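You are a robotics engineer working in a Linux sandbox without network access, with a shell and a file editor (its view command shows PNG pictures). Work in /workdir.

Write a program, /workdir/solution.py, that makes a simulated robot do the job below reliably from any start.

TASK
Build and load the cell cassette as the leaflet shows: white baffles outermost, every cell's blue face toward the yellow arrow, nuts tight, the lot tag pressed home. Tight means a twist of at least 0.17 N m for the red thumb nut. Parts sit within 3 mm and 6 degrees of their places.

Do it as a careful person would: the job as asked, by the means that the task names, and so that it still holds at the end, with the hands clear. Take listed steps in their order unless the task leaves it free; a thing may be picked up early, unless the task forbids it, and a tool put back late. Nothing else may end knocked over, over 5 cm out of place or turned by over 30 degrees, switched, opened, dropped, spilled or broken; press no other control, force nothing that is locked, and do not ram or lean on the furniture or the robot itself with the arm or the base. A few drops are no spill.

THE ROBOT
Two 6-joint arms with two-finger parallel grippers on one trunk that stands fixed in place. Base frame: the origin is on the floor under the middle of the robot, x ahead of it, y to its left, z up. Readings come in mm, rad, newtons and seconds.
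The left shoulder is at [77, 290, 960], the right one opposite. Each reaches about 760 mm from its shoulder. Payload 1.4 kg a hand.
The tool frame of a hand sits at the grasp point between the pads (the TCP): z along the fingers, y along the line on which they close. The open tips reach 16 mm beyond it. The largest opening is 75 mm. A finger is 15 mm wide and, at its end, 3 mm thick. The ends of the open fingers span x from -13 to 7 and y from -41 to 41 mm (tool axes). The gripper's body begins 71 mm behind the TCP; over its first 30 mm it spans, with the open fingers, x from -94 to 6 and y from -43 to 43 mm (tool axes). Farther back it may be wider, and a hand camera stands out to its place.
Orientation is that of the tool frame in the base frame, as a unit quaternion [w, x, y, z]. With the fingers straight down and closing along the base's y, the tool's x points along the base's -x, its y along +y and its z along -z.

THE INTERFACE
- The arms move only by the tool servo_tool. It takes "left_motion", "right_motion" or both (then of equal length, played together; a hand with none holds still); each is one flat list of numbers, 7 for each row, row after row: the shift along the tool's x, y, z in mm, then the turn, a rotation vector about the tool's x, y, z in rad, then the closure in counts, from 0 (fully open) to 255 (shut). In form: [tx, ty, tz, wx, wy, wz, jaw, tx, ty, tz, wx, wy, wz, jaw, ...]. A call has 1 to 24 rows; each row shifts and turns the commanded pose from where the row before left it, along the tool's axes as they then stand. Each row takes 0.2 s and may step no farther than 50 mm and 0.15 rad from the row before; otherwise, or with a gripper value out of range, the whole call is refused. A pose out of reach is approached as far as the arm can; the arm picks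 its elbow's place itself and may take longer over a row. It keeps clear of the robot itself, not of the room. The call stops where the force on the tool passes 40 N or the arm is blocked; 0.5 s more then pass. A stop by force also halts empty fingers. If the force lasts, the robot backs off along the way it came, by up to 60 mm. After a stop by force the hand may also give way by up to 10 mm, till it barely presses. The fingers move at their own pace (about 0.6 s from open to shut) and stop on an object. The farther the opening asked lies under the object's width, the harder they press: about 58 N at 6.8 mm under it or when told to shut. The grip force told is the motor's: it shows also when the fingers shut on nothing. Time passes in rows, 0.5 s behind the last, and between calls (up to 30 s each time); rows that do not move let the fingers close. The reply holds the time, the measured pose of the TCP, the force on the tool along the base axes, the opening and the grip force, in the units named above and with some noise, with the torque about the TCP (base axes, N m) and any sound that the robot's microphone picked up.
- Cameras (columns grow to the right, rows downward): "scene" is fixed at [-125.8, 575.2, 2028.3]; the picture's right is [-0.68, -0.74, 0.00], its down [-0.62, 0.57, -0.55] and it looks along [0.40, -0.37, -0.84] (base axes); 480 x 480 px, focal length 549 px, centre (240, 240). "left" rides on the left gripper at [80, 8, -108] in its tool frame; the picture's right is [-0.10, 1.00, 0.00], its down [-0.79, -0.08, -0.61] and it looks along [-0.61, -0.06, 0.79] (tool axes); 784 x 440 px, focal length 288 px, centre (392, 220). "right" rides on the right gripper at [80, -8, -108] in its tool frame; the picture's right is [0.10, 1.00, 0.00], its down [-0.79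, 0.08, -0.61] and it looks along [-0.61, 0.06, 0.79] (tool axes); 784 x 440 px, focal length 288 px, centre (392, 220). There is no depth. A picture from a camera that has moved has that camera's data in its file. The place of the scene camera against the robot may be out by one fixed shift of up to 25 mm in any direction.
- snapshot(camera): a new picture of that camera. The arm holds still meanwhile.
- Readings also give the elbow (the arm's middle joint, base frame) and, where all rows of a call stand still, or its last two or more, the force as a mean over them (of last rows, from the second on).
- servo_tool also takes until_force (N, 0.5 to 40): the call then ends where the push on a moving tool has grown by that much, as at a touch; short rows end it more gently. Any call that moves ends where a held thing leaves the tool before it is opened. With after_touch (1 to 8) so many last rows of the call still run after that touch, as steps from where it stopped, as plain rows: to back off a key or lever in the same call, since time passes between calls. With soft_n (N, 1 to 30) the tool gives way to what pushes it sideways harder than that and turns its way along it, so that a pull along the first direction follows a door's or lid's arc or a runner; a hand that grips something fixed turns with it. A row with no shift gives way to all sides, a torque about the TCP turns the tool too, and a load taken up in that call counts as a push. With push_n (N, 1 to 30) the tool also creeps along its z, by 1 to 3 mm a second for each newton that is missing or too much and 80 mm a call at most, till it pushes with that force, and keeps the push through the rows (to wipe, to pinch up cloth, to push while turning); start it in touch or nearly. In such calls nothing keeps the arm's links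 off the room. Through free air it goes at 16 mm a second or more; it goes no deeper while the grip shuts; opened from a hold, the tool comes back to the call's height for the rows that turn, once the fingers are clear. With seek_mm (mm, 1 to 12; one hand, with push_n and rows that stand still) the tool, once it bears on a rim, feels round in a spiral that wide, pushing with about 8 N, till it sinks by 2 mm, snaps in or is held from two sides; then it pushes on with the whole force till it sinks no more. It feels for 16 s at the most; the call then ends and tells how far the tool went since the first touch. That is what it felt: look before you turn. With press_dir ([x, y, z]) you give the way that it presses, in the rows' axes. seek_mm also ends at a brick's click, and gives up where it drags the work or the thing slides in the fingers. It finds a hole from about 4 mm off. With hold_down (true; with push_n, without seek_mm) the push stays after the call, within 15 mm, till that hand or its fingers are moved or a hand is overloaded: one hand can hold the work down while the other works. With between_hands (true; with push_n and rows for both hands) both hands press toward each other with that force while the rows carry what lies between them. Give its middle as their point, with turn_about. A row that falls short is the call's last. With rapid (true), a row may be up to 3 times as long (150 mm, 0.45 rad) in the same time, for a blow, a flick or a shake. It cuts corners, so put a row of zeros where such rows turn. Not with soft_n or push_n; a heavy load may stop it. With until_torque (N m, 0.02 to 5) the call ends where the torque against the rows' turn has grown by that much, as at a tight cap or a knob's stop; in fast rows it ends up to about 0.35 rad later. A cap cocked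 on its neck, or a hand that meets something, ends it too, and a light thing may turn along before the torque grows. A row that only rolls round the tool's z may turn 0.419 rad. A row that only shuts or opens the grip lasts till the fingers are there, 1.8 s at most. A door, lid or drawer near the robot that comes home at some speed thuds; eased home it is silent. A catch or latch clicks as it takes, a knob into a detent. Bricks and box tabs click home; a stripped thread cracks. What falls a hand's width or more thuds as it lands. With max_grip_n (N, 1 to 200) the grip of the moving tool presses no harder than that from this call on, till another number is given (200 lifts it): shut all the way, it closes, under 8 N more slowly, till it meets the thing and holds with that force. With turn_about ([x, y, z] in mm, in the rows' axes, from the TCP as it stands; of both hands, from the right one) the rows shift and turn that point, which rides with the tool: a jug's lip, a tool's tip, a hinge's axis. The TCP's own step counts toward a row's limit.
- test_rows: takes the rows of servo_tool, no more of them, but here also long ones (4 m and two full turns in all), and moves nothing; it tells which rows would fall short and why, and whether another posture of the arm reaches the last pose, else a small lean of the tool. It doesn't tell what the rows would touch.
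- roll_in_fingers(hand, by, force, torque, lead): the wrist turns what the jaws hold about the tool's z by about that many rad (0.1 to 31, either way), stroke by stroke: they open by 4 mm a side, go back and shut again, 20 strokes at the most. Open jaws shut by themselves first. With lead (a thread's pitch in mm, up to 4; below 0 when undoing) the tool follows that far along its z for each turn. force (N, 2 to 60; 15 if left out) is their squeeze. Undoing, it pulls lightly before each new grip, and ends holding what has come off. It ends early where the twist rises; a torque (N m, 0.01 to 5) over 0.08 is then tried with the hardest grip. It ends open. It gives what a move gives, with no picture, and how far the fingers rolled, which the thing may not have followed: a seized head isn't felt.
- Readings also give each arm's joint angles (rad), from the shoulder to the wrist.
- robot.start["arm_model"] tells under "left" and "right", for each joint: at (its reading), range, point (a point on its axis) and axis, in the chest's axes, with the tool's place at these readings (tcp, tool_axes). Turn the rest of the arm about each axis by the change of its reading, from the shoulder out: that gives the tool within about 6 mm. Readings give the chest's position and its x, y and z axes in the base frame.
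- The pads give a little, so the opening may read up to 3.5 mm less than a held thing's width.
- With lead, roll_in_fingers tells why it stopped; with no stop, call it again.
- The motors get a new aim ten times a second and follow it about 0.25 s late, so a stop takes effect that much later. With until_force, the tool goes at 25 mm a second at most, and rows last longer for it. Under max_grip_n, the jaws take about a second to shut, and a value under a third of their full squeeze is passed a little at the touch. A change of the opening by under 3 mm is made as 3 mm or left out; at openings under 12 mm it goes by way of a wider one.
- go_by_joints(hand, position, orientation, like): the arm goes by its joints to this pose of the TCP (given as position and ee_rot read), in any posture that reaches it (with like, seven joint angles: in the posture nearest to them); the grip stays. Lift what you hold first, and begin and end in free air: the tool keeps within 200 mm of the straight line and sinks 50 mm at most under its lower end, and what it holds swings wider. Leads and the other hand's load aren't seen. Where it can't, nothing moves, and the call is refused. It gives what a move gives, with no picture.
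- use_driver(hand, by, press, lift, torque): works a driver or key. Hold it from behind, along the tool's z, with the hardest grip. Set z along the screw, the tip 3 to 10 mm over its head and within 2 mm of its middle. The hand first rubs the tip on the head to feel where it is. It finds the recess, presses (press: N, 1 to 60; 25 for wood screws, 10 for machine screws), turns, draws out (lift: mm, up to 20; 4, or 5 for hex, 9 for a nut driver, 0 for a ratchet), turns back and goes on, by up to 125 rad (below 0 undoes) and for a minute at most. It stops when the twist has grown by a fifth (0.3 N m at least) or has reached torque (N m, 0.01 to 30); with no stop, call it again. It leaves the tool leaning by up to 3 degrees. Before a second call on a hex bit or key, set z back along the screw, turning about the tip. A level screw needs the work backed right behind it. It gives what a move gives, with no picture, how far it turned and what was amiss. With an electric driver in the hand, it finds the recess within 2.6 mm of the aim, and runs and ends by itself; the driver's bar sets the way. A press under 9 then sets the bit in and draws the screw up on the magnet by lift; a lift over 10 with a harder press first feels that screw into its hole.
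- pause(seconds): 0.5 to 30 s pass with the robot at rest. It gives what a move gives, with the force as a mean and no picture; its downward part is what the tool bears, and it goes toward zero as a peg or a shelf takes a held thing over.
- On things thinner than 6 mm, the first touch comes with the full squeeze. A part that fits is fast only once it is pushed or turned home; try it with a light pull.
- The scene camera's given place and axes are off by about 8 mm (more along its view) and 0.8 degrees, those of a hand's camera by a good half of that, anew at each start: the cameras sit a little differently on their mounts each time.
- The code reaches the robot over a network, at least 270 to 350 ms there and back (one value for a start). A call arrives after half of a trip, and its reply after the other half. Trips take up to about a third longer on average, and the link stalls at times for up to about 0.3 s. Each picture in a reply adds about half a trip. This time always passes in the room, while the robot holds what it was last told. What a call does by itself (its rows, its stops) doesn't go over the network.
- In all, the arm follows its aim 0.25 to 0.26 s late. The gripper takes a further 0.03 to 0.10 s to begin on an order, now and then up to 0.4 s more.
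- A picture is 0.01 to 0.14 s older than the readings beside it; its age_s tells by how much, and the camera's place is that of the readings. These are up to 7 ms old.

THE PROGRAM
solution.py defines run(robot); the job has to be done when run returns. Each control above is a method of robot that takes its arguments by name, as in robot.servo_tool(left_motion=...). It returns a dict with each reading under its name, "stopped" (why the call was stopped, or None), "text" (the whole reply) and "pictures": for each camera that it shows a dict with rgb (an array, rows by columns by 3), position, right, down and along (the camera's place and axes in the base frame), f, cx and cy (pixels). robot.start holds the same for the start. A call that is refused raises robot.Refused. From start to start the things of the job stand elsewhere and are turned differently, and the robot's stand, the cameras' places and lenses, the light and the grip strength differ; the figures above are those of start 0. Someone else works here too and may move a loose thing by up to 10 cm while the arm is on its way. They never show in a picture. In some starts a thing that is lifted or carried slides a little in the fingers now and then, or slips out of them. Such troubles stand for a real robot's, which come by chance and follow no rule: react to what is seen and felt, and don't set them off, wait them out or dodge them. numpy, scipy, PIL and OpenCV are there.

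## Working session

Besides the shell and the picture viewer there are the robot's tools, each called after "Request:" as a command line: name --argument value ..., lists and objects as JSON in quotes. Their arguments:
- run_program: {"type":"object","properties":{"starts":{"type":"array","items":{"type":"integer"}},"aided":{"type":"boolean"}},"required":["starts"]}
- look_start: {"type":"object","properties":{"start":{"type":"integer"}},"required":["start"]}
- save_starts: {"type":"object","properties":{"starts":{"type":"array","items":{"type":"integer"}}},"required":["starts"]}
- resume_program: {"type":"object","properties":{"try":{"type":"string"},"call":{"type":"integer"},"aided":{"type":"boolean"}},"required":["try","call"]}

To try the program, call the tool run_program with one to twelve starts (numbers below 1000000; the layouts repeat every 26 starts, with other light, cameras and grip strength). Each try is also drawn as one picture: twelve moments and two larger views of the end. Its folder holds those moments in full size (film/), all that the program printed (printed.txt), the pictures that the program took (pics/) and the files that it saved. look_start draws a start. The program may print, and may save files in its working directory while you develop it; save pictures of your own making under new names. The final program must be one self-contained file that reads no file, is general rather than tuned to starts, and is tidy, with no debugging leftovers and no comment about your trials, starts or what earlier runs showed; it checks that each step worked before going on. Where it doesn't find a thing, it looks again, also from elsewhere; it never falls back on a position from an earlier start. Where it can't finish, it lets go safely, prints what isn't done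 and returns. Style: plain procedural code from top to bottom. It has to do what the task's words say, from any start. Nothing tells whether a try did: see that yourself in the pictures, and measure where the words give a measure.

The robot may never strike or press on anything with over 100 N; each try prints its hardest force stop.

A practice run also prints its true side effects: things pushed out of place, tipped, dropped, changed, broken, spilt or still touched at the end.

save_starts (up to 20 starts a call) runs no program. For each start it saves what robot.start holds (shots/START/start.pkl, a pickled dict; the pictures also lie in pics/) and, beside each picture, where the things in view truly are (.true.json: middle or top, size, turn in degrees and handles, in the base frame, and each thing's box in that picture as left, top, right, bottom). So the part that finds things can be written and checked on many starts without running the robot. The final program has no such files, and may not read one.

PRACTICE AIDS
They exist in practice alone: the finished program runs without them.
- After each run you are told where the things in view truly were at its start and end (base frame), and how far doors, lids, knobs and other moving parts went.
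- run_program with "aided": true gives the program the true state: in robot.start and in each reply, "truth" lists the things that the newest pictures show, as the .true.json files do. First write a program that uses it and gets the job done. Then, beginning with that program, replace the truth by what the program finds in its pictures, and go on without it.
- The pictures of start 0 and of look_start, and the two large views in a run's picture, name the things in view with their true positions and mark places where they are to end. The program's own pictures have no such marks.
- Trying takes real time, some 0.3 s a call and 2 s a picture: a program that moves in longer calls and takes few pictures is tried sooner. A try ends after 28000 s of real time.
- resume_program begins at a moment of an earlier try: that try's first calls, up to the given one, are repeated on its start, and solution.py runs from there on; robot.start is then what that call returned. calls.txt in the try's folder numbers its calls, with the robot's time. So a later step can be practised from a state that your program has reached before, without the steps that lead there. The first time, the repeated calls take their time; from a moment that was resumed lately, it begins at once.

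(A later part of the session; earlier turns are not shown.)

```bash
cd /workdir; cat src/40_vision.py
```

```text
# ---------------------------------------------------------------- pictures

def camera_pose(hand, picture):
    u, _, v = np.linalg.svd(np.array([picture["right"], picture["down"], picture["along"]]).T)
    return frame(u @ v, picture["position"] - listed_shift[hand])


def distances(mask):
    return cv2.distanceTransform((~mask).astype(np.uint8), cv2.DIST_L2, 3).clip(0, 1000)


def learn_table_colour(view):
    """The bare table has the commonest of the bright colours in the work area."""
    spots = np.array(list(itertools.product(range(340, 640, 8), range(-480, 480, 8), [TABLE])))
    uv = project(view, carry(inverse(world(view["hand"] + " eye")), spots)).astype(int)
    uv = uv[in_picture(view, uv)]
    pixels = view["image"][uv[:, 1], uv[:, 0]]
    pixels = pixels[pixels[:, 1:].min(1) > 0.6 * np.percentile(pixels[:, 1:].min(1), 95)]
    table_colour[view["hand"]] = np.median(pixels[pixels[:, 2] >= pixels[:, 0]], 0)


def colour_masks(view):
    """Sorts the pixels by their colour against that of the table, in the order of COLOURS."""
    c = np.log((view["image"] + 8) / (table_colour[view["hand"]] + 8))
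    light, warm, green = c.mean(2), c[..., 0] - c[..., 2], c[..., 1] - (c[..., 0] + c[..., 2]) / 2
    bare = (abs(warm) < 0.12) & (abs(green) < 0.07) & (light > -0.6)
    nearby = [cv2.blur(cv2.blur(layer.astype(np.float32), (81, 81)), (81, 81)) for layer in (light * bare, bare)]
    light = light - nearby[0] / (nearby[1] + 0.01)
    neutral = (warm > 0.1) & (warm < 0.75) & (abs(green) < 0.2)
    return [(light < -0.75) | (neutral & (light < -0.08)), neutral & (light > -0.08), (green > 0.2) & (warm < 0.1),
            (warm > 0.65) & (green < -0.17), (warm > 0.9) & (green > 0.2),
            (light < -0.4) & (warm < 0.05) & (green < -0.05), bare, neutral]


def make_view(hand, picture, width):
    """Takes in a picture: the distance of each pixel to edges of eight directions and to each colour."""
    image = cv2.GaussianBlur(picture["rgb"].astype(np.float32), (0, 0), 0.7)
    view = {"hand": hand, "image": image, "width": width, "f": picture["f"], "anchored": False,
            "centre": np.array([picture["cx"], picture["cy"]]) - 0.5,
            "joints": backward(hand, camera_pose(hand, picture) @ inverse(listed_mount[hand]))}
    stand_at(view)
    if hand not in table_colour:
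        learn_table_colour(view)
    view["floor"] = 0.35 * float(table_colour[hand].mean())
    scale = (1 / (cv2.blur(image.mean(2), (5, 5)) + view["floor"]))[..., None] / 4
    gx, gy = cv2.Sobel(image, cv2.CV_32F, 1, 0) * scale, cv2.Sobel(image, cv2.CV_32F, 0, 1) * scale
    view["faint"] = max(0.03, 3 * float(np.median(np.sqrt((gx ** 2 + gy ** 2).sum(2)))))
    edges = cv2.Canny((gx * 4000).astype(np.int16), (gy * 4000).astype(np.int16),
                      2400 * view["faint"], 4000 * view["faint"], L2gradient=True) > 0
    angle = np.arctan2(2 * (gx * gy).sum(2), (gx ** 2 - gy ** 2).sum(2))[edges]
    maps = []
    for k in range(8):
        alike = edges.copy()
        alike[edges] = abs(wrap(angle - k * math.pi / 4)) < 0.75
        maps.append(distances(alike))
    view["maps"] = np.array(maps + [distances(mask) for mask in colour_masks(view)])
    return view


def stand_at(view):
    """Puts the arm where it took the picture. Its unmodelled error fades as the posture changes."""
    hand = view["hand"]
    kept = math.exp(-norm(view["joints"] - seen_from.get(hand, 9)) / 0.6)
    part = place_in_state[hand]
    state["cov"][part, :] *= kept
    state["cov"][:, part] *= kept
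    local[hand] = twist(untwist(local[hand]) * kept)
    loosen(hand, ARM_MISFIT * math.sqrt(1.02 - kept ** 2))
    seen_from[hand] = view["joints"]
    set_joints(hand, view["joints"])
    set_opening(hand, view["width"])


def project(view, points):
    return points[..., :2] / np.maximum(points[..., 2:], 5) * view["f"] + view["centre"]


def tangents(points, along):
    t = along[..., :2] * points[..., 2:] - points[..., :2] * along[..., 2:]
    return t / (norm(t)[..., None] + 1e-9)


def directions(points, along):
    """In which of the eight directions these edges run in the picture."""
    t = tangents(points, along)
    return np.round(np.arctan2(t[..., 0], -t[..., 1]) * 8 / math.pi).astype(int) % 8


def in_picture(view, uv, border=4):
    height, width = view["image"].shape[:2]
    return (uv[..., 0] > border) & (uv[..., 0] < width - border - 1) & (uv[..., 1] > border) \
        & (uv[..., 1] < height - border - 1)


def behind(body, points, eye, margin):
    """Which points a model hides from the eye, all in the model's frame."""
    hidden = np.zeros(len(points), bool)
    with np.errstate(divide="ignore", invalid="ignore"):
        ends = (np.array([body["low"] - 2, body["high"] + 2])[:, None] - points) / (eye - points)
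        near = np.flatnonzero(np.maximum(ends.min(0).max(1), 0) < np.minimum(ends.max(0).min(1), 1))
        points = points[near]
        for planes in body["planes"] if len(near) else ():
            rate = planes[:, :3] @ (eye - points).T
            t = (margin - planes[:, 3:] - planes[:, :3] @ points.T) / rate
            hidden[near] |= np.where(rate < 0, t, 0).max(0).clip(0) < np.where(rate >= 0, t, 1).min(0).clip(None, 1)
    return hidden


def unhidden(name, points, eye, blockers):
    """The indices of those points of a thing that none of the blockers hides from the point eye."""
    k, pose = np.arange(len(points)), world(name)
    for other in blockers:
        if len(k):
            back = inverse(world(other))
            k = k[~behind(shape[other], carry(back @ pose, points[k]), carry(back, eye), -0.05 if other == name else 0.7)]
    return k


def exposed(name, eye, blockers, view=None):
    """The edge samples of a thing that show from the point eye, and the colour probes beside them."""
    m, pose = shape[name], world(name)
    rays = carry(inverse(pose), eye) - m["at"]
    facing = (m["normals"] * rays[:, None]).sum(2) / norm(rays)[:, None]
    k = np.flatnonzero(np.where(m["smooth"], facing.prod(1) < 0, facing.max(1) > 0))
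    if view:
        points = carry(inverse(world(view["hand"] + " eye")) @ pose, m["at"][k])
        k = k[(points[:, 2] > 15) & in_picture(view, project(view, points))]
    k = k[unhidden(name, m["at"][k], eye, blockers)]
    painted = (m["paint"][k] >= 0) & (facing[k] > 0.33)
    probes = m["probes"][k][painted]
    shown = unhidden(name, probes, eye, blockers)
    return {"at": m["at"][k], "along": m["along"][k], "probes": probes[shown], "paint": m["paint"][k][painted][shown]}


def visible(view, name):
    return exposed(name, world(view["hand"] + " eye")[:3, 3], set(shape) - astray | {name}, view)


def closeness(view, sample, rots, ats, blur, ignored=None):
    """For many poses in the camera's frame: how near the samples fall to fitting edges and colours."""
    rots = rots.transpose(0, 2, 1).astype(np.float32)
    points = sample["at"].astype(np.float32) @ rots + ats[:, None].astype(np.float32)
    direction = directions(points, sample["along"].astype(np.float32) @ rots)
    probes = sample["probes"].astype(np.float32) @ rots + ats[:, None].astype(np.float32)
    scores = []
    for where, layer in ((points, direction), (probes, 8 + sample["paint"])):
        if where.shape[1]:
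            uv = project(view, where).round().astype(int)
            usable = in_picture(view, uv, 0)
            u, v = uv[..., 0] * usable, uv[..., 1] * usable
            if ignored is not None:
                usable &= ~ignored[v, u]
            scores.append(np.where(usable, 1 / (1 + (view["maps"][layer, v, u] / blur) ** 2), 0.3).mean(1))
    return np.mean(scores, 0)


def thinned(sample, count):
    edge = rng.permutation(len(sample["at"]))[:count]
    probe = rng.permutation(len(sample["paint"]))[:count // 2]
    return {key: values[edge if key in ("at", "along") else probe] for key, values in sample.items()}


def gathered(pose, samples):
    """The samples of several things in one frame."""
    parts = []
    for name, s in samples.items():
        m = inverse(pose) @ world(name)
        parts.append((carry(m, s["at"]), s["along"] @ m[:3, :3].T, carry(m, s["probes"]), s["paint"]))
    return dict(zip(("at", "along", "probes", "paint"), map(np.concatenate, zip(*parts))))


def search(view, sample, seen, cov):
    """The twist within the uncertainty cov that lays the samples best onto the picture."""
    values, vectors = np.linalg.eigh(cov)
    root = vectors * np.sqrt(values.clip(0))
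    sample = thinned(sample, 240)
    start = project(view, carry(seen, sample["at"]))
    reach = math.sqrt(sum(np.median(norm(project(view, carry(seen @ twist(c), sample["at"])) - start)) ** 2
                          for c in root.T))
    count = int(min(1200, 100 + 50 * reach))
    best, size = np.zeros((1, 6)), 1.2
    while size * reach > 0.7:
        draws = np.r_[best, best[rng.integers(len(best), size=count)] + size * rng.normal(size=(count, 6))]
        steps = draws @ root.T
        score = closeness(view, sample, seen[:3, :3] @ Rotation.from_rotvec(steps[:, 3:]).as_matrix(),
                          carry(seen, steps[:, :3]), max(1.5, 0.3 * size * reach)) - 0.003 * (draws ** 2).sum(1)
        best = draws[np.argsort(-score)[:count // 16]]
        size *= 0.65
    return root @ best[0]


def edge_offsets(view, uv, t, reach):
    """Looks across each projected edge for the nearest good step in the picture: offset, strength and contrast.

    Blur moves a step toward its darker side by about a pixel times the contrast; that is taken off.
    """
    n = np.c_[-t[:, 1], t[:, 0]]
    s = np.arange(-2 * reach - 1.5, 2 * reach + 1.6, 0.5)
    strip = 0
    for aside in (-1.2, 0, 1.2):
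        at = ((uv + aside * t)[:, None] + s[:, None] * n[:, None]).astype(np.float32)
        strip = strip + cv2.remap(view["image"], at, None, cv2.INTER_LINEAR, borderMode=cv2.BORDER_REPLICATE) / 3
    rise = norm(strip[:, 4:] - strip[:, :-4])
    strength = rise[:, 1:-1] / (strip[:, 3:-3].mean(2) + view["floor"]) / view["faint"]
    peak = (rise[:, 1:-1] > rise[:, :-2]) & (rise[:, 1:-1] >= rise[:, 2:]) & (strength > 0.8)
    merit = peak * np.sqrt(strength) * np.exp(-0.5 * (s[3:-3] / reach) ** 2)
    i, j = np.arange(len(uv)), merit.argmax(1)
    a, b, c = rise[i, j], rise[i, j + 1], rise[i, j + 2]
    before, after = strip[i, j].mean(1), strip[i, j + 6].mean(1)
    contrast = (before - after) / (before + after + 10)
    return s[j + 3] + 0.25 * (a - c) / np.minimum(a - 2 * b + c, -1e-6) - contrast, strength[i, j] * peak[i, j], contrast


def evidence(view, sample, seen, reach):
    """What the edges say about a thing's pose: information matrix, pull, and how well they agree.

    The edges of the worst of the three directions count for half of that, so that a shift along a
    long thing shows. Blur lets a thing look a little larger or smaller, so its size tells its
    distance only roughly.
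    """
    points, along = carry(seen, sample["at"]), sample["along"] @ seen[:3, :3].T
    uv, t = project(view, points), tangents(points, along)
    length = norm(project(view, points + along) - uv)
    offset, strength, contrast = edge_offsets(view, uv, t, reach)
    n = np.c_[-t[:, 1], t[:, 0]]
    pull = np.c_[n, -(n * points[:, :2]).sum(1) / points[:, 2]] * view["f"] / points[:, 2:] @ seen[:3, :3]
    jac = np.c_[pull, np.cross(sample["at"], pull)]
    weight = np.minimum(length / 12, 1) * np.minimum(strength / 3, 1) / (1 + (offset / (0.6 * reach)) ** 2) ** 2 / 0.3
    met, axis = length * ((strength > 0) & (abs(offset) < 1.1)), abs(sample["along"]).argmax(1)
    agree = (met.sum() / length.sum() + ((np.bincount(axis, met) + 13) / (np.bincount(axis, length) + 15)).min()) / 2
    swell = (n * (uv - uv.mean(0))).sum(1) / (norm(uv - uv.mean(0)).mean() + 1)
    jac = np.c_[jac, 0.25 * swell, 0.4 * contrast]
    info, pull = jac.T @ (jac * weight[:, None]), jac.T @ (weight * offset)
    gain = info[:6, 6:] @ np.linalg.inv(info[6:, 6:] + np.eye(2))
    return info[:6, :6] - gain @ info[6:, :6], pull[:6] - gain @ pull[6:], agree, length.sum()


def fit(view, names):
    """Fits things that move together, the first leading, and updates the state.

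    Returns for each: the share of its edges that are met, that of its colours, and its edges' length.
    """
    hand = view["hand"]
    eye = hand + " eye"
    result = {name: (0.0, 0.0, 0.0) for name in names}
    sample = gathered(world(names[0]), {name: visible(view, name) for name in names})
    if len(sample["at"]) < 8:
        return result
    cov = state["cov"]
    a = sensitivity(names[0], eye, arm_jacobians())
    doubt = a @ cov @ a.T + np.diag(spread(0.05, 0.01) ** 2)
    moved = cov @ a.T @ np.linalg.solve(doubt, search(view, sample, inverse(world(eye)) @ world(names[0]), doubt))
    nudge(moved)
    for i, reach in enumerate((3.0, 2.2, 1.6, 1.2, 1.2)):
        if i in (0, 3):
            samples = {name: s for name in names for s in [visible(view, name)] if len(s["at"]) > 3}
            arms = arm_jacobians()
            slopes = {name: sensitivity(name, eye, arms) for name in samples}
        info, pull = np.zeros_like(cov), np.zeros(len(cov))
        for name, s in samples.items():
            seen = inverse(world(eye)) @ world(name)
            h, g, agree, length = evidence(view, s, seen, reach)
            info += slopes[name].T @ h @ slopes[name]
            pull += slopes[name].T @ g
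            uv = project(view, carry(seen, s["probes"])).round().astype(int)
            k = in_picture(view, uv, 0)
            shaded = np.where(s["paint"][k] == COLOURS.index("white"), COLOURS.index("grey"), s["paint"][k])
            coloured = (view["maps"][8 + shaded, uv[k, 1], uv[k, 0]] < 1.2).mean() if k.sum() > 3 else agree
            result[name] = (agree, coloured, length)
        used = np.flatnonzero(info.any(0))
        info = info[np.ix_(used, used)]
        gain = cov[:, used] @ np.linalg.inv(np.eye(len(used)) + info @ cov[np.ix_(used, used)])
        step = gain @ (pull[used] + info @ moved[used]) - moved
        nudge(step)
        moved += step
    cov = cov - gain @ info @ cov[used]
    state["cov"] = (cov + cov.T) / 2
    return result
```

```bash
cd /workdir; cat src/45_find.py src/47_fallen.py
```

```text
# ---------------------------------------------------------------- finding things on the table

def resting(name, rotation):
    """The pose in which a kind of part lies over the origin of a level top, turned like this."""
    points = carry(rotation, np.concatenate(MODELS[name]["solids"]))
    return shift(*-(points.min(0) + points.max(0))[:2] / 2, -points[:, 2].min()) @ rotation


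RESTS = {name: [resting(name, turn(axis, angle * DEG)) for angle in angles] for name, axis, angles in (
    ("tag", Y, (90, 180)), ("nut", Y, (0, 40, 90, 180)), ("comb", X, (0, 90, -90, 180)), ("bar", X, (0, 90)),
    ("end plate", Y, (0, 90, -90)), ("cell", Y, (0, 90, -90)), ("baffle", Y, (0, 90, -90)))}
ROUND = ("tag", "nut")
PLATES = [f"cell {k}" for k in range(1, 8)] + ["baffle 1", "baffle 2"]
CONTENTS = {"rack": {name: shift(PITCH * (k - 4), 0, 8) for k, name in enumerate(PLATES)},
            "stand": {"end plate 1": shift(-27, 0, 8), "end plate 2": shift(27, 0, 8)}}
THINGS = ["base", "rack", "stand", "comb 1", "comb 2", "bar", "nut 1", "nut 2", "tag", "block"]
IN_SLOT = spread((0.3, 1.5, 0.2), (0.1, 0.7, 0.3))
IN_GRIP = spread((1.0, 0.15, 1.0), (0.4, 1.0, 0.4))
SLIP = spread((1.5, 0.25, 1.5), (0.7, 2.3, 0.7))
astray, fallen = set(), set()


def rating(result):
    """The agreement of edges and colours over several things, and the length of their edges in pixels."""
    edges, colours, length = np.array(list(result.values())).T
    return (0.6 * edges + 0.4 * colours) @ length / (length.sum() + 1e-6), length.sum()


def unsettle(view, name, doubt):
    """Allows for a thing having moved in the ways that are open to it, and the camera until it is anchored."""
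    if parent[name] is None:
        loosen_on_table(name, 3 * doubt, 1.5 * doubt)
        loosen(name, spread(2, 2) * doubt * (name in fallen))
        loosen(view["hand"], spread(2, 0.4) * min(doubt, 3) * (not view["anchored"]))
    elif parent[name] in HANDS:
        loosen(name, SLIP * doubt, world(parent[name]))
    else:
        loosen(name, spread(1.2, 1.0) * doubt)


def count_teeth(view, name):
    """A comb's edges fit almost as well one tooth off, so the colours round its ends decide, unless it is seen end on."""
    camera, others = world(view["hand"] + " eye"), set(shape) - {name}
    eye, wrong = carry(inverse(world(name)), camera[:3, 3]), {}
    if abs(eye[0]) > 0.85 * norm(eye):
        return
    spots = np.array([(x, -4, 7) for x in range(-147, 148, 2)], float)
    spots = spots[unhidden(name, spots, camera[:3, 3], others)]
    uv = project(view, carry(inverse(camera) @ world(name), spots)).round().astype(int)
    spots, (u, v) = spots[in_picture(view, uv)], uv[in_picture(view, uv)].T
    teal, bare = (view["maps"][8 + COLOURS.index(colour), v, u] == 0 for colour in ("teal", "table"))
    teal &= ~taken_pixels(view, set(shape) - {other for other in others if kind(other) == "comb"})[v, u]
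    for step in (0, -PITCH, PITCH):
        covered = behind(shape[name], spots - (step, 0, 0), eye - (step, 0, 0), 0.0)
        wrong[step] = (covered & bare).sum() + (teal & ~covered).sum() + 4 * bool(step)
    note("  tooth", name, list(wrong.values()))
    local[name] = local[name] @ shift(min(wrong, key=wrong.get))


def confirm(view, name):
    """Fits a thing with what it holds, looking farther off while the fit is poor, and keeps a good result.

    A farther fit must be clearly better. Returns whether the thing is there, or None if too little of it shows.
    """
    start, needed, best = remember(), 0.0, None
    for doubt in (0, 1, 4):
        unsettle(view, name, doubt)
        quality, length = rating(fit(view, with_contents(name)))
        note("  fit", name, doubt, quality, length) if length else 0
        weight = length if parent[name] not in HANDS else 50 if kind(name) == "nut" else 120
        enough = 0.6 if length > 1500 and not doubt else 0.68 + 0.02 * doubt
        if quality > enough and length > 25 and weight * (quality - 0.5) > needed and not is_double(name, middle(name)):
            needed, best = weight * (quality - 0.47) + 6, remember()
        restore(start)
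        if length <= 25 and not doubt:
            return None
        if best and quality > 0.85:
            break
    if best:
        restore(best)
        view["anchored"] |= parent[name] is None and length > 200
        if kind(name) == "comb" and parent[name] != "base":
            count_teeth(view, name)
    return bool(best)


def taken_pixels(view, but):
    """The part of the picture that known things and the hands take up."""
    mask = np.zeros(view["image"].shape[:2], np.uint8)
    for name in set(shape) - set(but):
        for solid in shape[name]["solids"]:
            points = carry(inverse(world(view["hand"] + " eye")) @ world(name), solid)
            if points[:, 2].min() > 5:
                cv2.fillConvexPoly(mask, cv2.convexHull(project(view, points).round().astype(np.int32)), 1)
    return cv2.dilate(mask, np.ones((3, 3))) > 0


def table_points(view, uv, height, camera=None):
    """Where the rays through these pixels meet the level planes at these heights."""
    camera = world(view["hand"] + " eye") if camera is None else camera
    rays = np.c_[(uv - view["centre"]) / view["f"], np.ones(len(uv))] @ camera[:3, :3].T
    return camera[:3, 3] + rays * ((height - camera[2, 3]) / np.minimum(rays[:, 2], -1e-3))[:, None]


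def likely_poses(view, sample, taken, near, within):
    """The few poses on the table near a place in which the samples best explain the free pixels."""
    back, sample, rots, ats = inverse(world(view["hand"] + " eye")), thinned(sample, 160), [], []
    for colour in np.unique(sample["paint"]):
        pixels = np.argwhere((view["maps"][8 + colour] == 0) & ~taken)[:, ::-1]
        at = table_points(view, pixels, TABLE + sample["at"][:, 2].mean())
        pixels = pixels[(at[:, 0] > 150) & (at[:, 0] < 800) & (abs(at[:, 1]) < 750) & (norm(at[:, :2] - near) < within + 130)]
        if len(pixels) > 5:
            rot = Rotation.from_rotvec(np.outer(rng.uniform(-math.pi, math.pi, 3000), UP))
            probes = rot.apply(rng.choice(sample["probes"][sample["paint"] == colour], 3000))
            rots.append(rot.as_matrix())
            ats.append(table_points(view, rng.choice(pixels, 3000), TABLE + probes[:, 2]) - probes)
    if not rots:
        return []
    rots, ats = np.concatenate(rots), np.concatenate(ats)
    radius = norm(sample["at"][:, :2]).max()
    size = max(0.06 * radius, 2.5)
    for count in (40, 24, 12, 8, 5):
        score, best = closeness(view, sample, back[:3, :3] @ rots, carry(back, ats), max(1.5, 0.6 * size), taken), []
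        while len(best) < count and score.max() > 0:
            best.append(k := score.argmax())
            score[norm(ats - ats[k]) + 0.7 * radius * norm(rots - rots[k], (1, 2)) < 6 + 0.08 * radius] = 0
        poses = [frame(rots[k], ats[k]) for k in best]
        steps = rng.normal(size=(len(best), 60, 6)) * size * (1, 1, 0, 0, 0, 1 / radius)
        steps[:, 0] = 0
        rots = Rotation.from_rotvec(steps[..., 3:].reshape(-1, 3)).as_matrix() @ np.repeat(rots[best], 60, 0)
        ats = (ats[best, None] + steps[..., :3]).reshape(-1, 3)
        size *= 0.65
    return poses + [pose @ turn(Z, math.pi) for pose in poses[:2]]


def stands_free(view, name):
    """The share of bare table among the free pixels just round a thing."""
    outline = taken_pixels(view, set(shape) - set(family(name))).astype(np.uint8)
    ring = (cv2.dilate(outline, np.ones((9, 9))) > cv2.dilate(outline, np.ones((5, 5)))) & ~taken_pixels(view, ())
    return (view["maps"][8 + COLOURS.index("table")][ring] < 1.2).mean() if ring.any() else 0.0


def right_way_up(name):
    """Of the poses in which a part looks the same, takes the one that its grasps are made for."""
    up = world(name)[2]
    if kind(name) in ROUND:
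        relabel(name, turn(Z, math.atan2(-up[1], -up[0])))
    elif kind(name) in ("cell", "baffle", "bar") and up[2] < 0:
        relabel(name, shift(z=shape[name]["high"][2]) @ turn(X, math.pi))


def find(view, name, within=np.inf):
    """Searches the picture for a thing that stands on the table, with what it holds, this far from where it was."""
    known, memory, holder, eye = name in shape, remember(), parent.get(name), view["hand"] + " eye"
    if not known:
        add(name, None, np.eye(4))
        for part, pose in CONTENTS.get(name, {}).items():
            add(part, name, pose, IN_SLOT)
    names, before, facing = with_contents(name), world(name)[:2, 3], world(name)[:3, 0] * known
    parent[name] = None
    fresh, best, arms, taken = remember(), (0.0, None), arm_jacobians(), taken_pixels(view, names)
    for rest in RESTS["tag"] if name == "tag" else [np.eye(4)]:
        restore(fresh)
        local[name] = rest
        sample = gathered(np.eye(4), {n: exposed(n, (0, 0, 1e6), names) for n in names})
        sample["paint"][sample["paint"] == COLOURS.index("grey")] = COLOURS.index("white")
        for pose in likely_poses(view, sample, taken, before, within):
            if norm(before - pose[:2, 3]) > within:
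                continue
            restore(fresh)
            put(name, None, pose @ rest)
            tie(name, eye, arms)
            loosen_on_table(name, 4, 500 / norm(shape[name]["high"] - shape[name]["low"]))
            quality, length = rating(fit(view, names))
            share = length * norm(world(eye)[:3, 3] - middle(name)) / view["f"] / norm(sample["along"]).sum()
            free = stands_free(view, name)
            note("find", name, middle(name), quality, share, free)
            score = quality + 0.3 * free + 0.2 * min(share, 1) + 0.01 * world(name)[:3, 0] @ facing
            if quality > 0.8 and share > 0.45 and free > 0.65 and score > best[0]:
                best = score, remember()
    if best[1]:
        restore(best[1])
        right_way_up(name)
    elif known:
        parent[name] = holder
        restore(memory)
    else:
        restore(fresh)
        for n in names:
            del shape[n]
    return bool(best[1])


def with_contents(name):
    return [name] + [n for n in family(name) if n != name]


def take_in(view):
    """Sets the camera by the known things in its picture, the clearest first. Returns what was confirmed."""
    roots = [name for name in shape if parent[name] is None and name not in astray]
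    eye = world(view["hand"] + " eye")[:3, 3]
    roots.sort(key=lambda name: -len(visible(view, name)["at"]) / norm(world(name)[:3, 3] - eye))
    return {name: confirm(view, name) for name in roots}


def white_feet(view):
    """Where something white that is no part seems to stand on the table, as the leaflet does."""
    white = (view["maps"][8 + COLOURS.index("white")] == 0) & ~taken_pixels(view, ())
    white = cv2.morphologyEx(white.astype(np.uint8), cv2.MORPH_OPEN, np.ones((5, 5))) > 0
    feet = table_points(view, np.argwhere(white & (view["maps"][8 + COLOURS.index("table")] < 4))[:, ::-1], TABLE)
    return feet[(feet[:, 0] > 560) & (feet[:, 0] < 900) & (abs(feet[:, 1]) < 450), :2]


def count_blue(view):
    """For both faces of the plate in each slot of the rack: how many spots look blue, and how many show."""
    tally, camera = np.zeros((9, 2, 2)), world(view["hand"] + " eye")
    eye = carry(inverse(world("rack")), camera[:3, 3])
    for slot, (face, k) in itertools.product(range(9), enumerate((-1, 1))):
        spots = np.array(list(itertools.product([PITCH * (slot - 4) + 4.5 * k], range(-54, 55, 9), range(30, 67, 4))))
        if (eye - spots[0])[0] * k > 0.2 * norm(eye - spots[0]):
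            spots = spots[unhidden("rack", spots, camera[:3, 3], shape)]
            uv = project(view, carry(inverse(camera) @ world("rack"), spots)).round().astype(int)
            u, v = uv[in_picture(view, uv)].T
            tally[slot, face] = (view["maps"][8 + COLOURS.index("blue"), v, u] < 1.2).sum(), len(u)
    return tally


def sort_plates(tally):
    """The seven plates with a blue face are the cells. Returns whether the colours were clear."""
    blue = tally[..., 0] / (tally[..., 1] + 5)
    order = np.argsort(-blue.max(1))
    note("blue", blue.T.ravel())
    for name, slot in zip(PLATES, order):
        put(name, "rack", shift(PITCH * (slot - 4), 0, 8) @ turn(Z, math.pi * blue[slot].argmax()), IN_SLOT)
    return blue[order[6]].max() > 2 * blue[order[7]].max() + 0.1


# ---------------------------------------------------------------- finding a part that has fallen

def over_table(points):
    """Which points are over the work area or near it, and not at the leaflet or behind it."""
    usable = on_safe_table(points[..., None, :2], 130)
    for back, _, low, high in state["leaflet"]:
        ahead, aside, _ = np.moveaxis(carry(back, points), -1, 0)
        usable &= (ahead < -12) | (aside < low[1] - 60) | (aside > high[1] + 60)
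    return usable


def depth_map(view):
    """For every second pixel: how far ahead of the camera known things are; zero where the room beyond the table shows."""
    pixels = np.mgrid[:view["image"].shape[1]:2, :view["image"].shape[0]:2].T
    rays = np.dstack([(pixels - view["centre"]) / view["f"], np.ones(pixels.shape[:2])])
    depth = np.full(pixels.shape[:2], np.inf)
    for name in set(shape) - astray:
        camera = inverse(world(name)) @ world(view["hand"] + " eye")
        for solid, planes in zip(shape[name]["solids"], shape[name]["planes"]):
            corners = (project(view, carry(inverse(camera), solid)) / 2).astype(int).clip(0)
            window = tuple(map(slice, corners.min(0)[::-1], corners.max(0)[::-1] + 1))
            rate = rays[window] @ (planes[:, :3] @ camera[:3, :3]).T
            t = -(planes @ camera[:, 3]) / rate
            near, far = np.where(rate < 0, t, 0).max(-1).clip(0), np.where(rate > 0, t, np.inf).min(-1)
            depth[window] = np.minimum(depth[window], np.where(near < far, near, np.inf))
    beyond = ~over_table(table_points(view, pixels.reshape(-1, 2), TABLE)).reshape(depth.shape)
    return np.where(beyond & np.isinf(depth), 0, depth)


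def unexplained(view):
    """A record of a picture with the camera's pose, in which the edges that known things explain count for less."""
    back, known = inverse(world(view["hand"] + " eye")), np.zeros(view["maps"][:8].shape, np.uint8)
    sample = gathered(inverse(back), {name: visible(view, name) for name in set(shape) - astray})
    lines = np.stack([project(view, sample["at"] + k * sample["along"]) for k in (-0.5, 0.5)], 1).round().astype(np.int32)
    for k, mask in enumerate(known):
        cv2.polylines(mask, list(lines[directions(sample["at"], sample["along"]) == k]), False, 1, 3)
    edges = view["maps"][:8] == 0
    edges &= ~(edges & (known > 0)).any(0)
    maps = view["maps"].astype(np.float16)
    maps[:8] = np.minimum([distances(mask) for mask in edges], maps[:8] + 1.2)
    return dict(view, back=back, maps=maps, depth=depth_map(view), free=distances(edges.any(0)) < 12)


def coloured_edges(name, count):
    """So many edge samples of a part, each with one coloured face beside it."""
    body = shape[name]
    i, j = rng.permutation(np.argwhere(body["paint"] >= 0))[:count].T
    return {"at": body["at"][i], "along": body["along"][i], "probes": body["probes"][i, j], "paint": body["paint"][i, j],
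            "normal": body["normals"][i, j], "other": body["normals"][i, 1 - j] * body["smooth"][i, None]}


def look_of(sample, rots):
    """The colours of the samples at many rotations: pale faces look white from above and grey from the side."""
    white, grey = COLOURS.index("white"), COLOURS.index("grey")
    return np.where(np.isin(sample["paint"], (white, grey)),
                    np.where(rots[:, 2] @ sample["normal"].T > 0.6, white, grey), sample["paint"])


def support(record, sample, rots, ats, blur):
    """For many poses of a part: the share of its samples that should show in a record, and the share that do."""
    paint, eye = look_of(sample, rots), np.einsum("kji,kj->ki", rots, inverse(record["back"])[:3, 3] - ats)
    facing, beyond = (eye @ sample[key].T - (sample[key] * sample["at"]).sum(1) for key in ("normal", "other"))
    rots, ats = (record["back"][:3, :3] @ rots).transpose(0, 2, 1), carry(record["back"], ats)[:, None]
    points, blur = sample["at"] @ rots + ats, np.maximum(1.3, blur * record["f"] / norm(ats))
    shown, met = (facing > 0.1 * norm(eye)[:, None]) & (beyond <= 0), 1.0
    for where, layer in ((points, directions(points, sample["along"] @ rots)), (sample["probes"] @ rots + ats, 8 + paint)):
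        uv = project(record, where).round().astype(int)
        shown &= in_picture(record, uv)
        u, v = uv[..., 0] * shown, uv[..., 1] * shown
        shown &= where[..., 2] < record["depth"][v // 2, u // 2] + 1
        met = met / (1 + (record["maps"][layer, v, u] / blur) ** 2)
    return shown.mean(1), (shown * met).mean(1)


def is_double(name, middles):
    """At which of these places the middle of a part would be inside a like one."""
    half, double = np.maximum((shape[name]["high"] - shape[name]["low"]) / 2, 10), np.zeros(middles.shape[:-1], bool)
    for other in set(shape) - astray - {name}:
        if (shape[other]["high"] == shape[name]["high"]).all():
            double |= (abs((middles - middle(other)) @ world(other)[:3, :3]) < half).all(-1)
    return double


def plausible(name, rots, ats, within):
    """Which of many poses of a part are over the table and this near its last place."""
    points = rng.choice(shape[name]["at"], 20) @ rots.swapaxes(1, 2) + ats[:, None]
    middles = ats + rots @ (shape[name]["low"] + shape[name]["high"]) / 2
    return over_table(points).all(1) & (points[..., 2].min(1) > TABLE - 8) & ~is_double(name, middles) \
        & (norm(middles - middle(name)) < within)


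def guesses(record, name, count):
    """Random poses of a part over the table in which it would show its colour beside an unexplained edge."""
    sample, rests = coloured_edges(name, 200), np.array(RESTS[kind(name)])[:, :3, :3]
    rots = (Rotation.from_rotvec(np.outer(rng.uniform(-math.pi, math.pi, count), UP))
            * Rotation.from_rotvec(rng.normal(size=(count, 3)) * rng.uniform(-0.2, 0.7, (count, 1)).clip(0))
            ).as_matrix() @ rng.choice(rests, count)
    k = (rots[:, 2] @ sample["normal"].T + rng.uniform(size=(count, 200))).argmax(1)
    paint, probes = look_of(sample, rots)[np.arange(count), k], np.einsum("kij,kj->ki", rots, sample["probes"][k])
    heights = TABLE + rng.uniform(-40, 90, count).clip(0) - (rots[:, 2] @ sample["at"].T).min(1) + probes[:, 2]
    ats = np.full((count, 3), np.nan)
    for colour in np.unique(paint):
        pixels = np.argwhere((record["maps"][8 + colour] == 0) & record["free"])[:, ::-1]
        if len(pixels):
            spots = table_points(record, pixels, TABLE + 30, inverse(record["back"]))
            weights = 1 / (100 + norm(spots - middle(name))) ** 3
            pixels = rng.choice(pixels, (paint == colour).sum(), p=weights / weights.sum())
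            ats[paint == colour] = table_points(record, pixels, heights[paint == colour], inverse(record["back"]))
    return rots, ats - probes


def locate(name, records):
    """Searches several pictures at once for a part in any pose. Returns whether two or more agree on it."""
    rots, ats = map(np.concatenate, zip(*(guesses(record, name, 40000 // len(records)) for record in records)))
    centre = (shape[name]["low"] + shape[name]["high"]) / 2
    radius = norm(shape[name]["high"] - centre)
    size = 4 + 0.07 * radius
    for count in (150, 100, 60, 40, 24, 12, 6, 3, 1):
        usable = plausible(name, rots, ats, 900 if kind(name) in ROUND else 120 + 30 * len(records))
        if not usable.any():
            return False
        rots, ats, sample = rots[usable], ats[usable], coloured_edges(name, 100 if count > 50 else 300)
        shown, met = np.array([support(record, sample, rots, ats, 0.5 * size) for record in records]).swapaxes(0, 1)
        score, best = (met - 0.25 * shown).sum(0), []
        for _ in range(count):
            best.append(k := score.argmax())
            score[norm(ats - ats[k]) + 0.7 * radius * norm(rots - rots[k], (1, 2)) < 1.5 * size] = -np.inf
        steps = rng.normal(size=(count, 50, 6)) * size * rng.uniform(size=(count, 50, 1)) / np.repeat((1, radius), 3)
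        steps[:, 0] = 0
        if count < 10:
            steps[:, 1:4] = np.dstack([np.zeros((count, 3, 3)), math.pi * rots[best].swapaxes(1, 2)])
        moved = Rotation.from_rotvec(steps[..., 3:].reshape(-1, 3)).as_matrix() @ np.repeat(rots[best], 50, 0)
        rots, ats = moved, ((ats + rots @ centre)[best, None] + steps[..., :3]).reshape(-1, 3) - moved @ centre
        size *= 0.78
    shown, met = shown[:, k], met[:, k]
    note("LOCATE", name, ats[0] + rots[0] @ centre, rots[0][2], shown, met / (shown + 1e-6))
    if ((shown > 0.3 * shown.max()) & (met > 0.4 * shown)).sum() < 2 or met.sum() < 0.4 * shown.sum():
        return False
    put(name, None, frame(rots[0], ats[0]), spread(2, 2))
    right_way_up(name)
    return True
```

```bash
cd /workdir; cat src/50_motion.py src/55_survey.py
```

```text
# ---------------------------------------------------------------- moving the arms

PLAY = np.array([5.5, 13, 6, 6, 8, 6]) / 1000
DROOP_LIMIT = np.array([30, 50, 80, 60, 40, 40]) / 1000
STIFFNESS = np.array([80, 80, 80, 10, 10, 10]) * 1000.0
aim, meant, taut, droop, closure, opening, held = {}, {}, {}, {}, {}, {}, {}
heard = []


def read_pose(reply, hand):
    w, x, y, z = reply[hand + "_ee_rot"]
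    return frame(Rotation.from_quat([x, y, z, w]).as_matrix(), reply[hand + "_position"])


def read(reply):
    state["reply"] = reply
    heard.extend(line for line in reply["text"].splitlines() if line.startswith("heard"))
    for hand in HANDS:
        set_joints(hand, backward(hand, read_pose(reply, hand)))
        opening[hand] = reply[hand + "_grip_width"]
        set_opening(hand, opening[hand])


def lose_aim(hand):
    """Takes the commanded pose to be where the hand is, as after a stop."""
    aim[hand], meant[hand] = forward(hand, joints[hand]), joints[hand]
    taut[hand], droop[hand] = np.zeros(6), np.zeros(6)


def stride(a, b):
    """The length of a step between two poses, a turn counting as an arc of 300 mm radius."""
    step = untwist(inverse(a) @ b)
    return max(norm(step[:3]), 300 * norm(step[3:]))


def between(a, b, count):
    """Poses on the straight way from a to b, ending with b."""
    step = untwist(inverse(a) @ b)
    return [a @ twist(step * (k + 1) / count) for k in range(count)]


def send(robot, hand, poses, **options):
    """Plays commanded poses. Raises LookupError if the hand meets something or loses what it holds."""
    rows = []
    for goal in poses:
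        for pose in between(aim[hand], goal, int(stride(aim[hand], goal) / 44) + 1):
            rows += untwist(inverse(aim[hand]) @ pose).tolist() + [closure[hand]]
            aim[hand] = pose
    for first in range(0, len(rows), 24 * 7):
        read(robot.servo_tool(**{hand + "_motion": rows[first:first + 24 * 7]}, **options))
        short = "out of reach" in state["reply"]["text"] and stride(aim[hand], forward(hand, joints[hand])) > 25
        if short or state["reply"]["stopped"]:
            lose_aim(hand)
            raise LookupError(state["reply"]["stopped"] or "out of reach")


def rest(robot, hand):
    send(robot, hand, [aim[hand]])


def densified(way, step=0.03):
    pieces = [np.linspace(a, b, int(abs(b - a).max() / step) + 2)[1:] for a, b in zip(way, way[1:])]
    return np.concatenate([way[:1]] + pieces)


def led(hand, q):
    """The pose to command for these joints: each is led by its friction play, the way it moves."""
    moves = (q - meant[hand]) * taut[hand] > 0
    moves |= abs(q - meant[hand]) > 0.002
    taut[hand], meant[hand] = np.where(moves, np.sign(q - meant[hand]), taut[hand]), np.where(moves, q, meant[hand])
    return forward(hand, meant[hand] + taut[hand] * PLAY + droop[hand])


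def joints_in_reach(hand, tool):
    """The joints for one or many poses of the TCP. Raises LookupError if the arm cannot take them all."""
    q = joints_for(hand, np.array(tool))
    if leeway(q).min() < min(-0.06, leeway(meant[hand]) - 0.01):
        raise LookupError("out of reach")
    return q


def follow(robot, hand, path, pace=26.0):
    """Moves a hand along a joint path, easing in and out, at most pace mm a row."""
    way = densified(np.array([meant[hand], *path]))
    tools = [forward(hand, q) for q in way]
    steps = [stride(a, b) for a, b in zip(tools, tools[1:])]
    length = np.cumsum(np.r_[0, np.maximum(steps, 200 * abs(np.diff(way, axis=0)).max(1)) + 1e-9])
    progress = np.cumsum([0.4] + [1] * math.ceil(length[-1] / pace) + [0.4])
    rows = [np.interp(progress / progress[-1] * length[-1], length, column) for column in way.T]
    send(robot, hand, [led(hand, q) for q in np.transpose(rows)])


def straight(hand, start, end):
    """The joint path that takes the TCP along a straight line between two true poses."""
    return list(joints_in_reach(hand, between(start, end, int(stride(start, end) / 10) + 1)))


def slide(robot, hand, pose, pace=10.0):
    follow(robot, hand, straight(hand, true_tool(hand, meant[hand]) @ local[hand], pose), pace)


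def learn_droop(hand, share=1.0):
    """What the joints miss in free air is made up for in the next move. Returns what is too large for that."""
    miss = untwist(inverse(forward(hand, joints[hand])) @ forward(hand, meant[hand]))
    miss[3:] -= miss[3:].clip(-0.002, 0.002) / 2
    wanted = droop[hand] + share * (backward(hand, forward(hand, joints[hand]) @ twist(miss)) - joints[hand])
    droop[hand] = wanted.clip(-DROOP_LIMIT, DROOP_LIMIT)
    return wanted - droop[hand]


def arrive(robot, hand, pose, within=0.5, tries=4):
    """Comes to a pose from a short run-up above it, so that friction acts on each joint as before.

    This is repeated until the readings say that the TCP is there.
    """
    end = joints_in_reach(hand, pose)
    run_up = end - joints_for(hand, shift(z=8) @ pose)
    run_up = np.where(run_up < 0, -1, 1) * abs(run_up).clip(0.012, 0.04)
    for _ in range(tries):
        back = [led(hand, q) for q in np.linspace(meant[hand], end - run_up, 3)[1:]]
        send(robot, hand, back + [led(hand, end - run_up * k) for k in (1, 0.7, 0.4, 0.15, 0, 0)])
        learn_droop(hand, 0.6)
        miss = untwist(inverse(world(hand)) @ pose)
        note("arrive", hand, miss * (1, 1, 1, 1e3, 1e3, 1e3))
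        if norm(miss[:3]) < within and norm(miss[3:]) < within / 150 + 0.003:
            return


def wind_up(hand, force, torque):
    """By how much the soft joints must be led for the TCP to exert this force and torque (N mm)."""
    tool = true_tool(hand, joints[hand])
    slopes = [untwist(inverse(tool) @ true_tool(hand, joints[hand] + e)) / 1e-4 for e in np.eye(6) * 1e-4]
    return slopes @ (np.array([force, torque]) @ tool[:3, :3]).ravel() / STIFFNESS


def bear(robot, hand, force=(0, 0, 0), torque=(0, 0, 0)):
    """Lets the hand exert a force and torque where it stands; with neither, it goes slack.

    If much of the force is missing afterwards, the robot has let go of the command.
    """
    lead = wind_up(hand, force, torque)
    share = 0.36 / max(0.36, abs(lead).max())
    follow(robot, hand, [joints[hand] + share * lead], 10)
    rest(robot, hand)
    if norm(state["reply"][hand + "_ft_force"]) < share * norm(force) - 13:
        lose_aim(hand)
        raise LookupError("the arm gave way")


def counts(width):
    return float(np.clip(255 * (1 - width / 75), 0, 255))


def set_jaws(robot, hand, width, **options):
    closure[hand] = counts(width)
    send(robot, hand, [aim[hand]] * 2, **options)


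# ---------------------------------------------------------------- keeping clear

CHEST = np.array([[(-200, -490, 775), (175, 490, 865)], [(-20, 225, 850), (140, 375, 1060)],
                  [(-20, -375, 850), (140, -225, 1060)]], float)


def obstacle(pose, boxes):
    return inverse(pose), boxes, boxes.min((0, 1)) - 25, boxes.max((0, 1)) + 25


def obstacles(hand, ignored=()):
    """All that a hand must not run into: the things, the robot's chest and the leaflet."""
    room = [obstacle(world(name), shape[name]["boxes"]) for name in shape
            if hand not in lineage(name) and name not in ignored]
    return room + state["leaflet"] + [obstacle(np.eye(4), CHEST)]


def hand_points(hand, width, parts):
    """Points on these parts of a hand at this opening, in the tool's frame."""
    set_opening(hand, width)
    points = [carry(inverse(world(hand)) @ world(name), shape[name]["skin"]) for name in parts]
    set_opening(hand, opening[hand])
    return np.concatenate(points)


def gap(points, room):
    """The least distance of the points from the table and the obstacles, up to 25 mm."""
    least = min(25.0, points[:, 2].min() - TABLE)
    mean = (points.min(0) + points.max(0)) / 2
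    radius = norm(points.max(0) - mean)
    for back, boxes, low, high in room:
        centre = carry(back, mean)
        if norm(centre - centre.clip(low, high)) < radius:
            near = carry(back, points)
            near = near[((near > low) & (near < high)).all(1), None]
            if len(near):
                least = min(least, norm(near - near.clip(boxes[:, 0], boxes[:, 1])).min())
    return least


def level_ways(hand, start, end):
    """Joint paths that go straight up, level across and straight down, the lowest first."""
    first, last = (true_tool(hand, q) @ local[hand] for q in (start, end))
    for z in max(first[2, 3], last[2, 3]) + np.arange(0, 91, 15):
        a, b = (shift(z=z - pose[2, 3]) @ pose for pose in (first, last))
        turning = np.linspace(*joints_for(hand, np.array([a, b])), 12)
        over_things = [frame((true_tool(hand, q) @ local[hand])[:3, :3], at)
                       for q, at in zip(turning, np.linspace(a[:3, 3], b[:3, 3], 12))]
        way = joints_for(hand, np.array(between(first, a, 4) + over_things + between(b, last, 4)))
        if leeway(way).min() > min(0.02, leeway(start), leeway(end)) - 0.02:
            yield list(way)


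def arched_ways(start, end):
    for rise, fold in ((0.08, 0), (0.16, 0), (0.1, 0.4), (0.27, 0), (0.22, 0.4), (0.4, 0.2), (0.3, 0.8)):
        arch = np.array([0, -rise - fold * 0.55, fold, rise - fold * 0.45, 0, 0])
        yield [(q + arch).clip(np.minimum(LOWEST, q), np.maximum(HIGHEST, q)) for q in (start, end)] + [end]


def route(hand, end):
    """The first of some joint paths that keeps clear of the room, else the clearest. A part is carried low."""
    start, room = joints[hand], obstacles(hand)
    points = hand_points(hand, opening[hand], family(hand))
    ends = [true_tool(hand, q) for q in (start, end)]
    gaps = [gap(carry(pose, points), room) for pose in ends]
    best = -np.inf, None
    for way in itertools.chain([[end]], level_ways(hand, start, end) if hand in held else (), arched_ways(start, end)):
        spare = 0.0
        for q in densified(np.array([start] + way), 0.05):
            pose = true_tool(hand, q)
            needed = min([18.0] + [g - 2 + 0.2 * norm(pose[:3, 3] - e[:3, 3]) for g, e in zip(gaps, ends)])
            spare = min(spare, gap(carry(pose, points), room) - needed)
            if spare <= best[0]:
                break
        if spare > best[0]:
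            best = spare, way
        if spare == 0:
            break
    note("route", hand, len(best[1]), best[0], max(true_tool(hand, q)[2, 3] for q in densified(np.array([start] + best[1])))) if best[0] < 0 or hand in held else 0
    return best[1]


def elbow_room(hand, q):
    """How far, seen from above, an arm at these joints stays from the other arm."""
    lines = []
    for arm, at in ((hand, q), (OTHER[hand], joints[OTHER[hand]])):
        wrist, *ends = carry(forward(arm, at), [(-44, 0, -166), (0, 0, 0), (70, 0, -110)])[:, :2]
        lines.append(np.r_[np.linspace((60, 300 * SIDE[arm]), wrist, 10), ends])
    return norm(lines[0][:, None] - lines[1]).min()


def mirrored(hand, x, y, z, azimuth, lean):
    return tool_at(x, y * SIDE[hand], z, azimuth * SIDE[hand] * DEG, lean * DEG)


def park(robot, hand):
    """Takes a hand out to its own side, unless it is there."""
    pose = mirrored(hand, 330, 460, 970, 0, 5)
    if stride(world(hand), pose) > 60:
        follow(robot, hand, route(hand, joints_for(hand, pose)))


def needs_room(hand, end):
    """Whether the other arm is in the way of a move to these joints."""
    return min(elbow_room(hand, q) for q in np.linspace(joints[hand], end, 8)) < 170


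def travel(robot, hand, pose):
    """Takes a hand to a pose in free air; an empty other hand makes way. A large miss there is put down to the aim."""
    end = joints_in_reach(hand, pose)
    if needs_room(hand, end) and OTHER[hand] not in held:
        park(robot, OTHER[hand])
    follow(robot, hand, route(hand, end))
    aim[hand] = forward(hand, backward(hand, aim[hand]) - learn_droop(hand))


# ---------------------------------------------------------------- looking round

LOOKOUTS = [(270, 90, 980, -10, 5), (450, 180, 980, -5, 25), (300, 340, 990, 0, 5), (400, 480, 980, -10, 20)]


def picture(robot, hand):
    """A picture of a hand's camera, taken again if the arm was still moving, with the hand and its opening."""
    for _ in range(3):
        shot = robot.snapshot(camera=hand)["pictures"][hand]
        if stride(camera_pose(hand, shot) @ inverse(listed_mount[hand]), forward(hand, joints[hand])) < 3:
            break
        note("RETAKE", stride(camera_pose(hand, shot) @ inverse(listed_mount[hand]), forward(hand, joints[hand])))
        rest(robot, hand)
    return hand, shot, opening[hand]


def near_lookout(hand, lookout, scatter):
    poses = [mirrored(hand, *lookout + d * scatter) for d in rng.uniform(-1, 1, (20, 5)) * (30, 70, 15, 25, 8)]
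    return next((pose for pose in poses if leeway(joints_for(hand, pose)) > 0), mirrored(hand, *lookout))


def fit_fingers(view):
    """Finds a camera's mount from the open fingers in its picture: the best of several fits."""
    start, results = remember(), []
    for _ in range(4):
        restore(start)
        results.append((rating(fit(view, [view["hand"] + " finger a", view["hand"] + " finger b"]))[0], remember()))
    restore(max(results, key=lambda result: result[0])[1])
    note("fingers", view["hand"], [round(float(r[0]), 2) for r in results])


def wake(robot):
    """Sets up both arms and their cameras."""
    for hand in HANDS:
        tool, first = read_pose(robot.start, hand), robot.start["pictures"][hand]
        listed_shift[hand] = first["position"] - carry(tool, (80, 8 * SIDE[hand], -108))
        listed_mount[hand] = inverse(tool) @ camera_pose(hand, first)
        add_hand(hand)
    read(robot.start)
    for hand in HANDS:
        lose_aim(hand)
        closure[hand] = 0.0
        fit_fingers(make_view(hand, robot.start["pictures"][hand], opening[hand]))


def find_missing(view):
    take_in(view)
    for name in THINGS:
        if name not in shape and (name == "base" or "base" in shape):
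            find(view, name)


def place_leaflet(feet):
    """The leaflet as obstacles: it leans back from the longest straight row of its feet."""
    strips = [feet[abs(feet[:, 1] - y) < 10] for y in range(-440, 441, 20)]
    row = np.array([np.median(strip, 0) @ (1, 1j) for strip in strips if len(strip) > 12])
    rows = [row[abs(((row - a) * abs(b - a) / (b - a)).imag) < 5] for a, b in itertools.combinations(row, 2)]
    if not rows:
        return []
    a, *_, b = max(rows, key=len)
    return [obstacle(on_table(a.real, a.imag, np.angle(b - a) - math.pi / 2) @ turn(Y, 0.2),
                     np.array([[(-3, -20, 0), (120, abs(b - a) + 20, 400)]]))]


def review(shots):
    """Fits the pictures once more, now that the errors of the arms are roughly known."""
    recentre()
    feet, tally = [np.zeros((0, 2))], np.zeros((9, 2, 2))
    for shot in shots:
        view = make_view(*shot)
        if any(take_in(view).values()):
            feet.append(white_feet(view))
            tally += count_blue(view)
        trace(view, "review")
    read(state["reply"])
    state["leaflet"] = place_leaflet(np.concatenate(feet))
    return sort_plates(tally)


def level(name, pose):
    """The level frame on the table under a thing, whose x runs along its longest side."""
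    sides = pose[:2, :3] * (shape[name]["high"] - shape[name]["low"])
    return on_table(*pose[:2, 3], math.atan2(*sides[::-1, norm(sides, 0).argmax()]))


def footprint(name, poses, margin=0.0):
    """The four corners of the patch of table that a thing covers, with all it holds, at one or many like poses."""
    first = poses.reshape(-1, 4, 4)[0]
    rest = inverse(level(name, first)) @ first
    points = np.concatenate([carry(rest @ inverse(world(name)) @ world(part), np.concatenate(shape[part]["solids"]))
                             for part in family(name)])
    (x0, y0, _), (x1, y1, _) = points.min(0) - margin, points.max(0) + margin
    corners = np.array([(x0, y0, 0, 1), (x1, y0, 0, 1), (x1, y1, 0, 1), (x0, y1, 0, 1)])
    return np.swapaxes(poses @ inverse(rest) @ corners.T, -1, -2)[..., :2]


def survey(robot):
    """Looks over the table with both hands, and again from other places while something is missing.

    The patch that the things span, and a hand's width at its sides, is noted as safe table.
    """
    shots = []
    for attempt, hand in itertools.product(range(4), HANDS):
        park(robot, OTHER[hand])
        set_jaws(robot, hand, 0)
        for lookout in LOOKOUTS:
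            travel(robot, hand, near_lookout(hand, lookout, attempt > 0))
            shots.append(picture(robot, hand))
            find_missing(make_view(*shots[-1]))
            if len(shots) >= 2 * len(LOOKOUTS) and all(name in shape for name in THINGS) and review(shots):
                corners = np.concatenate([footprint(name, world(name)) for name in THINGS])
                state["table"], state["rack"] = (corners.min(0) - (0, 80), corners.max(0) + (0, 80)), world("rack")
                return
    raise RuntimeError("not found: " + (", ".join(name for name in THINGS if name not in shape) or "seven blue faces"))
```

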